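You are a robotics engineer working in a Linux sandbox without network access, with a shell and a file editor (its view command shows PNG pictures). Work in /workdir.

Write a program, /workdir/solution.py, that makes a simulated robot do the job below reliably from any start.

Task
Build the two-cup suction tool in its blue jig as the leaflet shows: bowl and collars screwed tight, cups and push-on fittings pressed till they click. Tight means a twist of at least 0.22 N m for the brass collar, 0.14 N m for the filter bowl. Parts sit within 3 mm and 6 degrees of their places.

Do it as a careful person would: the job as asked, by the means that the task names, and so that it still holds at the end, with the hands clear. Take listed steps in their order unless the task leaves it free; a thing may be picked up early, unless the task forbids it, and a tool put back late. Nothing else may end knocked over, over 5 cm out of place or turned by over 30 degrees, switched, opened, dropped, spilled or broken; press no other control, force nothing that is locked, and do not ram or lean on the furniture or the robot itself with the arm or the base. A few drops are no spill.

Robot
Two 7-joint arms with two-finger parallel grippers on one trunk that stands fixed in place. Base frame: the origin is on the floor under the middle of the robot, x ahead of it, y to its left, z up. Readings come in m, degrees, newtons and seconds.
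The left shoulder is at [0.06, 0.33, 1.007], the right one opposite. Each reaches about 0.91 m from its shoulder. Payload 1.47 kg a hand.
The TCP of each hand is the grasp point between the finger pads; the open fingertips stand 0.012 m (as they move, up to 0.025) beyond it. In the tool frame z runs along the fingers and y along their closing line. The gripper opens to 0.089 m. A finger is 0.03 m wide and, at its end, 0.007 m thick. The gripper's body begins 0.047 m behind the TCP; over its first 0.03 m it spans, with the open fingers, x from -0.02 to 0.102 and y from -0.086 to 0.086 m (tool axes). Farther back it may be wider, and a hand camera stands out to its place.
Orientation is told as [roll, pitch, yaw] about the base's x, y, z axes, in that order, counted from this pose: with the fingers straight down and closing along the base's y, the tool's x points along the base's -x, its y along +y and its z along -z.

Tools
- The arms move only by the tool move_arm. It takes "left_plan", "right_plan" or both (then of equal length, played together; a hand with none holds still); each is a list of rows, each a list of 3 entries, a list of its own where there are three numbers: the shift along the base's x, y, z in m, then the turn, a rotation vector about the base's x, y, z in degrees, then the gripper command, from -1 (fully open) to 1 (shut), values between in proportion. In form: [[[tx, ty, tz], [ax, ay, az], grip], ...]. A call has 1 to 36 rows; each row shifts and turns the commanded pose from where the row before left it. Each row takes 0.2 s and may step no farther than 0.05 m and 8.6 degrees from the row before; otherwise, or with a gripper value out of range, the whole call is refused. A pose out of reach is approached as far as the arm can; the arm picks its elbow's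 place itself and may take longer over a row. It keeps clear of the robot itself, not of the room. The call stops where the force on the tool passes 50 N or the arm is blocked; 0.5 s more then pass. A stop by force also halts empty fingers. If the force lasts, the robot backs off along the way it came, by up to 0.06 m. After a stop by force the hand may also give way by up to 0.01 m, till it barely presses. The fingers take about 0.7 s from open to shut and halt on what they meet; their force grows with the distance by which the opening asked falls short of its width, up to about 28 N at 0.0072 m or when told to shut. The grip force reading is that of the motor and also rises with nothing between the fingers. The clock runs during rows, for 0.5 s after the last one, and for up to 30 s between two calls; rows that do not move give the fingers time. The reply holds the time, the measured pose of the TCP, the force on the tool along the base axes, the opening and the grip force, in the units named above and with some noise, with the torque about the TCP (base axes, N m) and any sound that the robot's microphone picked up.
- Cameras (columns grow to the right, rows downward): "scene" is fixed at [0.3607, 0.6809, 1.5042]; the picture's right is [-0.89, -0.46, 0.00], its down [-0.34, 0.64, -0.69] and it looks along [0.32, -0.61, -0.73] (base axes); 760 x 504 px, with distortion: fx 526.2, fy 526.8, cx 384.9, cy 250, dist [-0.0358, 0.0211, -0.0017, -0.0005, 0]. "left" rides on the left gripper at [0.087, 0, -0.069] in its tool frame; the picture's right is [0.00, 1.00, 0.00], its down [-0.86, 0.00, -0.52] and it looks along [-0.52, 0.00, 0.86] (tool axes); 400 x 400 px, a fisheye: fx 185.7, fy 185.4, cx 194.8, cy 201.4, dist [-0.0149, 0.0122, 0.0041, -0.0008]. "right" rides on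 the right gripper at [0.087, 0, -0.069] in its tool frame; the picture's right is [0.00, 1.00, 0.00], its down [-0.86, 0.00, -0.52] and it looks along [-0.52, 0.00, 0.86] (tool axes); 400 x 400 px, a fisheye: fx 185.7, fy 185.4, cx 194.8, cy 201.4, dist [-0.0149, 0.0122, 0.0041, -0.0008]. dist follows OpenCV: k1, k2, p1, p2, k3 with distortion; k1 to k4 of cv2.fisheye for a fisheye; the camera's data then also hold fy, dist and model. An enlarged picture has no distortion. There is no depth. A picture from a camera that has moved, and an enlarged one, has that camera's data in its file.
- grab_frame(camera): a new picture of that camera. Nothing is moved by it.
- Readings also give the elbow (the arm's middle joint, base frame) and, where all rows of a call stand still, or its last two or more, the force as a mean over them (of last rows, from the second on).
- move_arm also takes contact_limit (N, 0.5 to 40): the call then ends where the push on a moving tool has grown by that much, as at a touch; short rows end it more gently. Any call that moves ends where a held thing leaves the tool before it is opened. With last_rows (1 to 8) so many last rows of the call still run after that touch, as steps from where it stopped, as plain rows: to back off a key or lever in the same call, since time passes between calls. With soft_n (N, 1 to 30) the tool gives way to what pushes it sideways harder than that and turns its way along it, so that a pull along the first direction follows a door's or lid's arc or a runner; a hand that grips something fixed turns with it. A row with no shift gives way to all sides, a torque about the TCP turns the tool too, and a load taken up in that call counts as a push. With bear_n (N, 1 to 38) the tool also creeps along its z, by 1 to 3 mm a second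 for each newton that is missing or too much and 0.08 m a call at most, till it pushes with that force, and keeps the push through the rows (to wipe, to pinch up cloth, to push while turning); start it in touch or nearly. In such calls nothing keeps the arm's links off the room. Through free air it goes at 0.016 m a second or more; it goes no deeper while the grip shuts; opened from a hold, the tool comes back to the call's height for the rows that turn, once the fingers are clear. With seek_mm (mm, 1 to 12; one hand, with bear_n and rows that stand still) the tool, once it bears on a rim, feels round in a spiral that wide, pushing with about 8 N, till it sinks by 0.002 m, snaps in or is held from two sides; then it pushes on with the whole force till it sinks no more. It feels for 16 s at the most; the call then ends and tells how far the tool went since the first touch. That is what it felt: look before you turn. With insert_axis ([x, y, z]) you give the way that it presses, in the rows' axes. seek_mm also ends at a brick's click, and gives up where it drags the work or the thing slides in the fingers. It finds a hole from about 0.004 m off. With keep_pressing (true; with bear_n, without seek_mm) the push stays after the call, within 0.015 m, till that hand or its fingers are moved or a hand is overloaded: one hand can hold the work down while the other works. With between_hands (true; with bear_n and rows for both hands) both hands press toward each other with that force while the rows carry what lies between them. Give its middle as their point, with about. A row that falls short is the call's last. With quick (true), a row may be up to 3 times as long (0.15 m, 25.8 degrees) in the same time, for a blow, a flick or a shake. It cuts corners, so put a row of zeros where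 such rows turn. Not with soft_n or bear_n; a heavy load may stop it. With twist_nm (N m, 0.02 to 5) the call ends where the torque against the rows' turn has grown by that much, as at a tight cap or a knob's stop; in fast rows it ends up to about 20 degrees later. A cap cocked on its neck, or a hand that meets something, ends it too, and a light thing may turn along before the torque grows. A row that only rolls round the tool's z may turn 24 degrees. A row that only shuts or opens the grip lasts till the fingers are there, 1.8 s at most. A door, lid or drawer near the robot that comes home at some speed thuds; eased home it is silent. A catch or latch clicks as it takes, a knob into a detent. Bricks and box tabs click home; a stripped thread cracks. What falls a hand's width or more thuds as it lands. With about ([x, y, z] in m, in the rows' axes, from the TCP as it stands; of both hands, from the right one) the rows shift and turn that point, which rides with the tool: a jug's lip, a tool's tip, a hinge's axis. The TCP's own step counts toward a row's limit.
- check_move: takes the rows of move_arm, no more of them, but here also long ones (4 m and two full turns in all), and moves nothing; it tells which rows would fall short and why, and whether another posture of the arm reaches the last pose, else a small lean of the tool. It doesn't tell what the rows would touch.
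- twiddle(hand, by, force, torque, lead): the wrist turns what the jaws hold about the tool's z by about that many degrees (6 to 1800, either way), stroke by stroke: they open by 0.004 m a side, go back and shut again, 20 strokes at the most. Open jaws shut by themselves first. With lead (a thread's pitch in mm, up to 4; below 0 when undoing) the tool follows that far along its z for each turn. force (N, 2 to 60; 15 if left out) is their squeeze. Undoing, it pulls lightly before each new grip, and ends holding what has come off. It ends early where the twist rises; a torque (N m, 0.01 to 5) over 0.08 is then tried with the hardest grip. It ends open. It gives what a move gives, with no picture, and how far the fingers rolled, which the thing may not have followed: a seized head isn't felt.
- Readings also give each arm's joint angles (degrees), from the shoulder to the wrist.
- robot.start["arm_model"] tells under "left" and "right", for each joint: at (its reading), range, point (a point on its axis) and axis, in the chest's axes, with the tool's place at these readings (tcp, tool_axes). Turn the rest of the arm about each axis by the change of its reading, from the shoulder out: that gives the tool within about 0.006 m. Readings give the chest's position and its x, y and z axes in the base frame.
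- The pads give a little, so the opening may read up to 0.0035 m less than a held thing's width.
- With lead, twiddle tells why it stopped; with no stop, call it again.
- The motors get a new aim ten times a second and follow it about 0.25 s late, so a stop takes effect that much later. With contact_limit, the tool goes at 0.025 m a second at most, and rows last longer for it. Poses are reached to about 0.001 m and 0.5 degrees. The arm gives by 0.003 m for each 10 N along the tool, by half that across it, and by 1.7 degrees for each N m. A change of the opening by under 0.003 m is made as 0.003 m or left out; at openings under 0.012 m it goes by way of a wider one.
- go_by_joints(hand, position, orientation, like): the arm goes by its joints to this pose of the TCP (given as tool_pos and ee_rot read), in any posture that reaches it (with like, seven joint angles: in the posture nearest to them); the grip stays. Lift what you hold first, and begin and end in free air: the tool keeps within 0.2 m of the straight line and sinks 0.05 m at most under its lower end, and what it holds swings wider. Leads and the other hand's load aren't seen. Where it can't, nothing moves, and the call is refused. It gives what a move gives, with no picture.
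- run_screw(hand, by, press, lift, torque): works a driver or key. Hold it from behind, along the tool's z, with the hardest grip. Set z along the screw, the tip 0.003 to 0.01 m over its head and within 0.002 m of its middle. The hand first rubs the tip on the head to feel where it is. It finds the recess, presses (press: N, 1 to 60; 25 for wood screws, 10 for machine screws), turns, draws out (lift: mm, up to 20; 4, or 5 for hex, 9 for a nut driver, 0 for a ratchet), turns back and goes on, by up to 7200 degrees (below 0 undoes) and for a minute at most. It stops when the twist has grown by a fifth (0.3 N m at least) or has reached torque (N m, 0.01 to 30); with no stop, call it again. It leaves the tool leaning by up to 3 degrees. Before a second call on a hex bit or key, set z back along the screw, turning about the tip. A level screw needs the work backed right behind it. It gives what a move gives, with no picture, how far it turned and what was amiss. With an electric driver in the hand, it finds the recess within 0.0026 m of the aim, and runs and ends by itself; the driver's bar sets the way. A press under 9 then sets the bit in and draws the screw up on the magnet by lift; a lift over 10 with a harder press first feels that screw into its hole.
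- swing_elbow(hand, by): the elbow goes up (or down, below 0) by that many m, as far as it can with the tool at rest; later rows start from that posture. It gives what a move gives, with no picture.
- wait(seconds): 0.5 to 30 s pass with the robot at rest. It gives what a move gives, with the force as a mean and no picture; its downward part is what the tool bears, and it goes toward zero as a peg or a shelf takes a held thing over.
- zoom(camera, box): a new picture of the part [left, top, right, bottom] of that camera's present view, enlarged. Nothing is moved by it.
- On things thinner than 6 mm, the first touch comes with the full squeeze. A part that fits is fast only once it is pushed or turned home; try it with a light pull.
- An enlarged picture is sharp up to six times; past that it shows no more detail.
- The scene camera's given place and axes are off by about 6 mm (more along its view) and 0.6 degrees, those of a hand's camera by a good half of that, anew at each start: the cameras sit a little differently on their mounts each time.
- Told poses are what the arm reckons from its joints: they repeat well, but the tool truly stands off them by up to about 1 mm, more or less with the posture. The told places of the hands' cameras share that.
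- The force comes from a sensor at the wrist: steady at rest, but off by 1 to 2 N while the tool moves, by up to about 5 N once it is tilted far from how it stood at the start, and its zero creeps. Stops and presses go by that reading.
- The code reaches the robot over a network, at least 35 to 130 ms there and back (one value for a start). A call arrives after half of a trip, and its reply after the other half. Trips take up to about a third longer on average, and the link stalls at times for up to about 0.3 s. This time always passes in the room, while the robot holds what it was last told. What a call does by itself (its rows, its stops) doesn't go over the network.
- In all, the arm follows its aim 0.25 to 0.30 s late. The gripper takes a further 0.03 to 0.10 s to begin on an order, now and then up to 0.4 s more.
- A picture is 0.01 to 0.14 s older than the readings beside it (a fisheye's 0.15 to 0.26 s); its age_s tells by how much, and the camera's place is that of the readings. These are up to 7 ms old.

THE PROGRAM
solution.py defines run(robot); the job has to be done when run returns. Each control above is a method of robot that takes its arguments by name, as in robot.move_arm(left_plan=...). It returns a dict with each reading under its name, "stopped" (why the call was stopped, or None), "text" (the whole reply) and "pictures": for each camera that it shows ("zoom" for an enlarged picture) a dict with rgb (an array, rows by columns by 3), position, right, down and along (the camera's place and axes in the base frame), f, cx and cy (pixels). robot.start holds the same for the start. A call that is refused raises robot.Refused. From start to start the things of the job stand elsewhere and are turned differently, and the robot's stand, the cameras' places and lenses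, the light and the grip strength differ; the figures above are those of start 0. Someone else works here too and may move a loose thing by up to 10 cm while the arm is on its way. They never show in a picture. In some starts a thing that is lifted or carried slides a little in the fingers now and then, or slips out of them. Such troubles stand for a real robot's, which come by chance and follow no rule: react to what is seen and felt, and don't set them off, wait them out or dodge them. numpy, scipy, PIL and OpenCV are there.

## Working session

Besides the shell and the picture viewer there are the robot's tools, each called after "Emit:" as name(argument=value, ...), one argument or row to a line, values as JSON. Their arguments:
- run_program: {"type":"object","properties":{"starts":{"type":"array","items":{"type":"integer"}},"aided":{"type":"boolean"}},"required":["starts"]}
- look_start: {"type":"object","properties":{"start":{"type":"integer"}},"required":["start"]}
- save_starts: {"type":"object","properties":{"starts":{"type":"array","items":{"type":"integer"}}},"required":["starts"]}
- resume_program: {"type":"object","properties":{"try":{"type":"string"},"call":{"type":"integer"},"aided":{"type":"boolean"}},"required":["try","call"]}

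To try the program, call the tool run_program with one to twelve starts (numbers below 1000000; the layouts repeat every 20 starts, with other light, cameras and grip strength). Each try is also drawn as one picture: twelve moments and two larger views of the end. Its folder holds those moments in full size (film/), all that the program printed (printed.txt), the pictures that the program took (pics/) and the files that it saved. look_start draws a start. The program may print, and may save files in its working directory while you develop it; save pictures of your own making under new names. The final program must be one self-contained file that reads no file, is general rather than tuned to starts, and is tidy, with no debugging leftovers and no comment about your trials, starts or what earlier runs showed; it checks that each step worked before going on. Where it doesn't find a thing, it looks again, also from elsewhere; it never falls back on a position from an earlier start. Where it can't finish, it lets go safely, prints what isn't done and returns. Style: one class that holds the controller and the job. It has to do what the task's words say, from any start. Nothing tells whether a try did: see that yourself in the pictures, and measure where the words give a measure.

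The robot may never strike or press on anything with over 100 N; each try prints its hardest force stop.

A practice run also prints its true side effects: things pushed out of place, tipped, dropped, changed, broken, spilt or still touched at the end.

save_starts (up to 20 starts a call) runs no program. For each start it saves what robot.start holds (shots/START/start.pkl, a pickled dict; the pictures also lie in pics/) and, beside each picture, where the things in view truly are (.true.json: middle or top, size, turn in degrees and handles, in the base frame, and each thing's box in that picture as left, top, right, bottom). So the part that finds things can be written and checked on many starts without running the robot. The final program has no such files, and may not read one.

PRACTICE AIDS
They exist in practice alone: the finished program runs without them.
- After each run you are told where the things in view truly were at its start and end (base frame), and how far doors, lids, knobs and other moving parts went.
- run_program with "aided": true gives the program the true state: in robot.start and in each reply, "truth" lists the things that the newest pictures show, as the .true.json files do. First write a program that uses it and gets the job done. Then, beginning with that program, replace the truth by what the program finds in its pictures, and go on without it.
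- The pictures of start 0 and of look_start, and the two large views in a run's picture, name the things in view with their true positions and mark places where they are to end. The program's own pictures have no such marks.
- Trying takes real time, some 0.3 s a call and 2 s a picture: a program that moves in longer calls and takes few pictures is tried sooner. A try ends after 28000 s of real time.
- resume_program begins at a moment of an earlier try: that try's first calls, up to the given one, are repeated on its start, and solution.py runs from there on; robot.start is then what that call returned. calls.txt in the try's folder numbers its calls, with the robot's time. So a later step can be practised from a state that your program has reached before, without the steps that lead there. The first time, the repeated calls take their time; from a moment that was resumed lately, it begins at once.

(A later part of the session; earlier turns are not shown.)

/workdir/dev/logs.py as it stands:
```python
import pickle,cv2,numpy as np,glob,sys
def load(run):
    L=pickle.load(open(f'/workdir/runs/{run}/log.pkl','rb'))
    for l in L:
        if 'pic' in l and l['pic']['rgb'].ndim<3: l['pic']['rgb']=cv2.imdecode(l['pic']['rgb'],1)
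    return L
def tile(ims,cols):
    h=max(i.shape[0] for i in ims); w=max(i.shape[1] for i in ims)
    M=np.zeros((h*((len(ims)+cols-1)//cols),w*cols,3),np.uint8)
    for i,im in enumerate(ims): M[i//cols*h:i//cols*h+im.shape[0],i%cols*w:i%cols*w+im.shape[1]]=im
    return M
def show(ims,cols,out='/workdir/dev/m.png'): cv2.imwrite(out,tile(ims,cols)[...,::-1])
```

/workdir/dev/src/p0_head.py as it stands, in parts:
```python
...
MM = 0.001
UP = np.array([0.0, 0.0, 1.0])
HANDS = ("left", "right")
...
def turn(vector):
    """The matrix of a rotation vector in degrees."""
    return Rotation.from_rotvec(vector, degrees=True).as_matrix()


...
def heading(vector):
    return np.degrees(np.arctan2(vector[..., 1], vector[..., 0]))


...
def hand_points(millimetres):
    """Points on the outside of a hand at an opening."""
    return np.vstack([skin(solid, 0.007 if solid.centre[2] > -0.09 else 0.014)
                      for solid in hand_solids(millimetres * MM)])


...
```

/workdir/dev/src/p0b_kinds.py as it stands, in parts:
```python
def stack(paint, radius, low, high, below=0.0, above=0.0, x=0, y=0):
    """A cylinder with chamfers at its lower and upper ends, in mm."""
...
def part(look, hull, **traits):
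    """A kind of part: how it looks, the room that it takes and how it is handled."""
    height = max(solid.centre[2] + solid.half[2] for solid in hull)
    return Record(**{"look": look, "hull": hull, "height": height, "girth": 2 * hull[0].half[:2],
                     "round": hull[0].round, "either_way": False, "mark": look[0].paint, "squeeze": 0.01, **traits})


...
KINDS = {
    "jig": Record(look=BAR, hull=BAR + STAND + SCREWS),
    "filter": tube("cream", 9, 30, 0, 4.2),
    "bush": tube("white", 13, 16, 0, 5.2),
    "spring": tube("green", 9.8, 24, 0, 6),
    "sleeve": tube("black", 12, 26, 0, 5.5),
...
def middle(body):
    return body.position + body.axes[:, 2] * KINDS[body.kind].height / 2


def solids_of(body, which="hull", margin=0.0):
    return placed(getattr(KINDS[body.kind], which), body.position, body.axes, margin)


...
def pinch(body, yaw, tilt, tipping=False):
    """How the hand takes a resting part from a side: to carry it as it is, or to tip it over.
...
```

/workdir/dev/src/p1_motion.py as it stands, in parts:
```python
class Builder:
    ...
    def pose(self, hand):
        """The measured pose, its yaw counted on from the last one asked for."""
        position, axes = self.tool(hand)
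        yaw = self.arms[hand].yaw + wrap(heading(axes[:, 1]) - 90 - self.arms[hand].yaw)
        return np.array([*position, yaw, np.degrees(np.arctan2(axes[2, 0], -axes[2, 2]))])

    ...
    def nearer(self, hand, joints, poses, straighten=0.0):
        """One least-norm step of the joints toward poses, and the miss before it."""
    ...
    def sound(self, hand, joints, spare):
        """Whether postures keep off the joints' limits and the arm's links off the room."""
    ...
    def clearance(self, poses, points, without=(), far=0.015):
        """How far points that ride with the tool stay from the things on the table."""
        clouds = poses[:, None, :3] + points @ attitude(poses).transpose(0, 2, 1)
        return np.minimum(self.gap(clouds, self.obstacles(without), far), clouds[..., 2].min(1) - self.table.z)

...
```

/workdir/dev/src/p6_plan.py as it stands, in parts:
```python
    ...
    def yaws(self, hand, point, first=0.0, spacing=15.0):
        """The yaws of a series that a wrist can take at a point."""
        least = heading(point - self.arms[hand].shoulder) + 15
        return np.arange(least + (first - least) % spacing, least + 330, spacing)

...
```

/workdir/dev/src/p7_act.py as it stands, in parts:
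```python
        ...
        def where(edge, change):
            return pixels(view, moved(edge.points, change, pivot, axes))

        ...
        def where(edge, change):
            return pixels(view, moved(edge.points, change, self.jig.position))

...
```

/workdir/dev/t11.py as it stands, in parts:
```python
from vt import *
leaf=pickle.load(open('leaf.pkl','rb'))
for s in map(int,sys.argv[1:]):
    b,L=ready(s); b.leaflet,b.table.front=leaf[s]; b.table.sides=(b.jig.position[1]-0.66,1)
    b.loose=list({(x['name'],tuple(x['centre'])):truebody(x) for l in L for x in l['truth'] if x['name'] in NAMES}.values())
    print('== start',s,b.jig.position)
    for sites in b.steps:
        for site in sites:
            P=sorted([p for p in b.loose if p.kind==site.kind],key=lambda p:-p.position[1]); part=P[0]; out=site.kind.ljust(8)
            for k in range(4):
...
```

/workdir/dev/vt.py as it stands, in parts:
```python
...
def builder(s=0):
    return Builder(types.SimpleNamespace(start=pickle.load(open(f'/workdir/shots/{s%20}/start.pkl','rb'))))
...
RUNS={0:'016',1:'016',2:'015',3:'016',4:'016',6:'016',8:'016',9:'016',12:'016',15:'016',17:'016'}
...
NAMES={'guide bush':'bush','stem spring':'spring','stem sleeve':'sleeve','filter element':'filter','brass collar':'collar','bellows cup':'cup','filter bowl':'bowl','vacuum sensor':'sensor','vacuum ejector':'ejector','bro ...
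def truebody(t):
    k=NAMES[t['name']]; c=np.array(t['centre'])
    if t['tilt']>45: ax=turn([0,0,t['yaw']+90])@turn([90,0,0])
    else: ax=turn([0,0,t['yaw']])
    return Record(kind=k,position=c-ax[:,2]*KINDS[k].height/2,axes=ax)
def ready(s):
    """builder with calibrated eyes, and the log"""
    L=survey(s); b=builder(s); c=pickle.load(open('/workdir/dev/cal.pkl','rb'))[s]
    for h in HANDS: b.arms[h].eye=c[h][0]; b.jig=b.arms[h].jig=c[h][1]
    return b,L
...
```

Emit:
resume_program(
  try="runs/019_start14",
  call=215,
  aided=true,
)

```text
start 14: the program ran to its end; ended at 361 s after 8 calls; force stops 0; side effects: none; picture: runs/022_start14/film.png
truly, at the start (base frame, m): guide bush middle [0.719, 0.01, 0.748], turned 2.0 degrees; stem spring middle [0.505, 0.309, 0.752], turned -87.0 degrees; stem sleeve middle [0.42, 0.267, 0.753], turned 137.0 degrees; guide bush middle [0.75, -0.151, 0.748], turned -4.0 degrees; stem spring middle [0.722, -0.102, 0.752], turned 175.0 degrees; stem sleeve middle [0.555, 0.035, 0.753], turned 67.0 degrees; filter element middle [0.48, 0.092, 0.755], turned 169.0 degrees; brass collar middle [0.524, 0.212, 0.746], turned -81.0 degrees; bellows cup middle [0.624, 0.494, 0.752], turned 110.0 degrees; brass collar middle [0.551, -0.12, 0.746], turned -87.0 degrees; bellows cup middle [0.762, -0.243, 0.752], turned -173.0 degrees; filter bowl middle [0.455, 0.013, 0.757], turned -162.0 degrees; vacuum sensor middle [0.736, 0.226, 0.752], turned 65.0 degrees; vacuum ejector middle [0.563, 0.306, 0.753], turned 60.0 degrees; bronze silencer middle [0.52, -0.03, 0.749], turned -90.0 degrees; tool bar middle [0.63, 0.09, 0.825], turned -90.0 degrees
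truly, at the end (base frame, m): guide bush middle [0.719, 0.01, 0.748], turned 2.0 degrees; stem spring middle [0.505, 0.309, 0.752], turned -87.0 degrees; stem sleeve middle [0.42, 0.267, 0.753], turned 137.0 degrees; guide bush middle [0.75, -0.151, 0.748], turned -4.0 degrees; stem spring middle [0.722, -0.102, 0.752], turned 175.0 degrees; stem sleeve middle [0.555, 0.035, 0.753], turned 67.0 degrees; filter element middle [0.63, 0.151, 0.83], turned 168.0 degrees; brass collar middle [0.524, 0.212, 0.746], turned -81.0 degrees; bellows cup middle [0.624, 0.494, 0.752], turned 110.0 degrees; brass collar middle [0.551, -0.12, 0.746], turned -87.0 degrees; bellows cup middle [0.762, -0.243, 0.752], turned -173.0 degrees; filter bowl middle [0.63, 0.15, 0.83], turned 23.0 degrees; vacuum sensor middle [0.437, -0.135, 0.758], turned -31.0 degrees; vacuum ejector middle [0.563, 0.306, 0.753], turned 60.0 degrees; bronze silencer middle [0.52, -0.03, 0.749], turned -90.0 degrees; tool bar middle [0.63, 0.09, 0.825], turned -90.0 degrees
start 344.5 [0.4547, -0.1416, 0.8427] [0.2, -44.5, 159.8] [-132.4, -41.4, 135.6, 95.4, 41.7, 101.0, 10.2] [0.2369, -0.1909, 1.2019]  [11. 32.  2. 98. 22. 89. 25.]
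swing 345.6 [0.4548, -0.1415, 0.8424] [0.2, -44.5, 159.8] [-145.4, -35.4, 153.4, 96.4, 33.3, 95.2, 16.5] [0.2449, -0.231, 1.2189]  [11. 32.  2. 98. 22. 89. 25.]
up 347.6 [0.4798, -0.1394, 0.9501] [0.0, -0.1, 160.0] [-119.1, 0.7, 143.6, 120.5, -0.3, 60.2, 44.7] [0.1062, -0.311, 1.2999]  [ 21.  -1.   4. 120.   0.  60.  44.]
joints 351.1 [0.4798, -0.1391, 0.9496] [0.0, -0.2, 160.0] [-118.7, 0.6, 143.2, 120.4, -0.2, 60.2, 44.6] [0.1062, -0.311, 1.2999]  [ 21.  -0.   4. 120.   0.  60.  44.]
rest 353.5 [0.3595, -0.3906, 1.0799] [0.2, 0.0, 179.9] [-133.7, 46.8, 143.5, 127.1, -26.0, 93.2, 18.0] [-0.0448, -0.485, 1.2379]  [ -8. -34.  -3. 129.  -2.  85. -10.]
swing 354.9 [0.3596, -0.3905, 1.0795] [0.3, -0.1, 179.9] [-165.4, 35.9, 161.9, 128.5, -10.8, 86.2, 0.6] [-0.0629, -0.379, 1.274]  [ -8. -34.  -3. 129.  -2.  85. -10.]
out 358.6 [0.6008, -0.0508, 0.9805] [-0.3, 0.0, 100.3] [-130.6, -30.3, 149.4, 77.8, 15.3, 75.7, 98.2] [0.202, -0.2058, 1.2371]  [ 27.  27.   0.  78.  -0.  75. 107.]
swing 359.7 [0.6006, -0.0506, 0.9807] [-0.3, 0.0, 100.3] [-142.2, -27.9, 165.7, 78.1, 6.8, 74.6, 103.1] [0.212, -0.2289, 1.2422]  [ 27.  27.   0.  78.  -0.  75. 107.]
swing 360.6 [0.6005, -0.0506, 0.9806] [-0.3, 0.0, 100.3] [-142.1, -27.9, 165.7, 78.1, 6.8, 74.6, 103.1] [0.212, -0.2289, 1.2422]  [ 27.  27.   0.  78.  -0.  75. 107.]
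```

```bash
cd /workdir/dev; cat > t13.py <<'E'
from vt import *
leaf=pickle.load(open('leaf.pkl','rb')); LAY=pickle.load(open('lay.pkl','rb')); W={}
for s in range(20):
    if s in RUNS:
        b,L=ready(s); b.leaflet,b.table.front=leaf[s]
    else:
        b=builder(s); S=pickle.load(open(f'../runs/019_start{s}/states.pkl','rb')); vars(b).update(pickle.loads(S[min(S)]))
    W[s]=dict(jig=b.jig,leaflet=b.leaflet,front=b.table.front,parts=[t for t in LAY[s] if t['name'] in NAMES])
pickle.dump(W,open('world.pkl','wb'))
E
python3 t13.py; cat >> vt.py <<'E'
def world(s):
    w=pickle.load(open('/workdir/dev/world.pkl','rb'))[s]; b=builder(s); b.jig,b.leaflet,b.table.front=w['jig'],w['leaflet'],w['front']
    b.table.sides=b.jig.position[1]+np.array([-0.71,0.71]); b.loose=[truebody(t) for t in w['parts']]; b.note=lambda *a:None; return b
E
python3 - <<'E'
s=open('t11.py').read()
i=s.index("leaf=pickle"); j=s.index("    print('== start'")
s=s[:i]+"for s in map(int,sys.argv[1:]):\n    b=world(s)\n"+s[j:]
s=s.replace("out=site.kind.ljust(8)","out=f'{s} '+site.kind.ljust(8)+str(middle(part)[:2])")
open('t11.py','w').write(s)
E
export OMP_NUM_THREADS=1 OPENBLAS_NUM_THREADS=1; (python3 t11.py 0 1 2 3 4 5 6 7 8 9 > o1.txt &  python3 t11.py 10 11 12 13 14 15 16 17 18 19 > o2.txt; wait); cat o1.txt o2.txt | grep -E "NO|c[1-9][0-9]\." | cut -c1-250; cat o1.txt o2.txt | awk -F'|' '{n=0; for(i=2;i<=NF;i++) if($i ~ />/) n++; c[n]++} END{for(k in c) print k,c[k]}'
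```

```text
0 silencer[ 0.77 -0.06] NONE || l 15/-15 c0.7
1 silencer[0.77 0.2 ] NONE || l 120/10 c0.6
2 bowl    [0.86 0.29] NONE || l 240..170/40
2 ejector [ 0.75 -0.12] NONE || l 165/20 c2.1
6 ejector [ 0.72 -0.03] NONE || r 75/0 c0.2
8 bowl    [ 0.77 -0.02] | r [ 0.77 -0.02] 230/20 > [ 0.48 -0.07] 120/20 c10.7 1s | r [ 0.47 -0.08] 210/55 > [ 0.49 -0.07] 200/-35 c1.6 0s | l [ 0.48 -0.07] 140/10 > [0.68 0.05] 120/10 c0.2 0s d0 || l 160..20/0
15 sleeve  [0.82 0.11] NONE
15 sleeve  [0.82 0.11] NONE
18 collar  [ 0.78 -0.02] NONE || r 270..140/10
19 bowl    [0.75 0.12] NONE || l 160..20/-0
0 29
1 217
2 51
3 23
```

```bash
cd /workdir/dev; cat > t17.py <<'E'
from vt import *
import vt
att5=attitude
def attitude(p):
    R=att5(p)
    if p.shape[-1]<6: return R
    ax=np.stack([np.cos(np.radians(p[...,3])),np.sin(np.radians(p[...,3])),0*p[...,3]],-1)
    return turn(ax*p[...,5:6])@R
vt.attitude=attitude
def solve(b,h,P):
    j=b.solve(h,P[:,:5])[0]
    for _ in range(8): j,miss=b.nearer(h,j,P,0.3)
    return np.where((miss<0.002)&b.sound(h,j,0.14),np.degrees(j[:,3]),0)
CASES=[(0,'silencer',.77),(1,'silencer',.77),(2,'bowl',.86),(2,'ejector',.75),(6,'ejector',.72),(15,'sleeve',.82),(18,'collar',.78),(19,'bowl',.75),(8,'bowl',.77)]
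for s,k,x in CASES[int(sys.argv[1])::2]:
    b=world(s); part=min([p for p in b.loose if p.kind==k],key=lambda p:abs(middle(p)[0]-x)); K=KINDS[k]; res=[]
    standing=K.round and abs(part.axes[2,2])>.5
    for h in HANDS:
        O=[]
        for axis in ([0] if standing else [a for a in range(3) if abs(part.axes[2,a])<.5]):
          for yaw in b.yaws(h,part.position,heading(part.axes[:,axis])+90,15 if standing else 180):
            for tilt,roll,dev,dx,dz in product(range(-40,51,5),(0,) if standing else (0,-10,10,-20,20,-30,30),(0,) if standing else (0,-10,10),(0,-6,6),(0,5)):
                if roll and axis==2 and abs(roll)>10: continue
                g=pinch(part,yaw,tilt); c=solids_of(part)[0].centre; d=np.array([np.cos(np.radians(yaw)),np.sin(np.radians(yaw)),0])
                p=c+turn([0,0,dev])@turn(d*roll)@(g.pose[:3]-c)+d*dx*MM+dz*MM*UP
                P=np.array([*p,yaw+dev,tilt,roll]); low=(p+hand_points(round(g.width/MM)+9)@attitude(P).T)[:,2].min()-.74
                P[2]+=max(0.0015-low,0); O.append((P,g.width,axis,dev,dx,dz))
        P=np.array([o[0] for o in O]); Q=P.copy(); Q[:,2]+=0.07; e=np.minimum(solve(b,h,P),solve(b,h,Q))
        for o,el in zip(O,e):
            if el>0:
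                pts=hand_points(round(o[1]/MM)+9); PP=o[0]+np.outer((0,.015,.03,.05,.07),np.eye(6)[2])
                cl=b.clearance(PP[:1],pts[pts[:,2]<=-.02],[part]).min()
                if cl<0.003: continue
                cl=b.clearance(PP,pts[pts[:,2]<=-.02],[part]).min()
                if cl>0.003 and b.clearance(PP,pts[pts[:,2]>-.02],[part]).min()>0.0002: res.append((abs(o[0][5])/10+abs(o[3])/8+abs(o[4])/12+o[5]/10-cl*50,h,o[2],o[0][3:].round(),o[3:],round(cl*1000),round(el)))
    print(s,k,middle(part)-b.jig.position,heading(part.axes[:,2]).round(),len(res))
    for r in sorted(res,key=lambda r:r[0])[:4]: print('    ',*r[1:])
    sys.stdout.flush()
E
export OMP_NUM_THREADS=1 OPENBLAS_NUM_THREADS=1; (timeout 560 python3 t17.py 0 > o1.txt &  timeout 560 python3 t17.py 1 > o2.txt; wait); cat o1.txt o2.txt
```

```text
0 silencer [ 0.09 -0.15 -0.06] -165.0 328
     right 0 [195.  15.   0.] (0, -6, 0) 7 55
     right 0 [195.  10.   0.] (0, 6, 0) 6 48
     right 0 [195.  10. -10.] (0, 0, 0) 15 46
     right 2 [105. -25. -10.] (0, 0, 0) 15 45
2 bowl [ 0.08  0.15 -0.05] -49.0 0
6 ejector [ 0.09 -0.02 -0.05] 129.0 559
     right 2 [219.   5.   0.] (0, 0, 0) 15 48
     right 2 [219.  10.   0.] (0, 0, 0) 13 62
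     right 2 [39. -5.  0.] (0, 0, 0) 10 48
     right 2 [219.  15.   0.] (0, 0, 0) 9 72
18 collar [ 0.1  -0.11 -0.06] -0.0 50
     left 0 [136.  25.   0.] (0, 0, 0) 4 51
     right 0 [226.  25.   0.] (0, 0, 0) 4 60
     right 0 [ 46. -25.   0.] (0, 0, 0) 4 60
     right 0 [226.  20.   0.] (0, 0, 0) 3 49
8 bowl [ 0.09 -0.01 -0.05] -40.0 63
     right 2 [230.  20.   0.] (0, 0, 0) 4 49
     right 2 [230.  20.   0.] (0, -6, 0) 7 45
     right 2 [230.  20.   0.] (0, 0, 5) 4 49
     left 0 [140.  25.   0.] (0, -6, 0) 4 52
1 silencer [ 0.09  0.06 -0.06] 46.0 309
     left 2 [136.   5.   0.] (0, 0, 0) 11 49
     left 0 [226.   5.   0.] (0, 0, 0) 10 43
     left 2 [136.  10.   0.] (0, 0, 0) 7 61
     left 0 [226.  10.   0.] (0, 0, 0) 7 53
2 ejector [-0.03 -0.26 -0.05] -83.0 2146
     left 2 [187.  45.   0.] (0, 0, 0) 15 47
     left 2 [187.  50.   0.] (0, 0, 0) 15 50
     right 0 [ 97. -35.   0.] (0, 0, 0) 15 43
     right 0 [ 97. -30.   0.] (0, 0, 0) 15 43
15 sleeve [ 0.09  0.02 -0.05] -0.0 37
     left 0 [186.  25.   0.] (0, 0, 0) 8 55
     left 0 [156.  20.   0.] (0, 0, 0) 8 47
     left 0 [171.  20.   0.] (0, 0, 0) 7 47
     left 0 [201.  25.   0.] (0, 0, 0) 6 45
19 bowl [ 0.07 -0.02 -0.05] -75.0 164
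     left 2 [15. -5.  0.] (0, 0, 5) 9 51
     left 2 [195.   5.   0.] (0, 0, 5) 9 51
     left 2 [15. -5.  0.] (0, 6, 0) 8 48
     left 2 [195.   5.   0.] (0, -6, 0) 8 48
```

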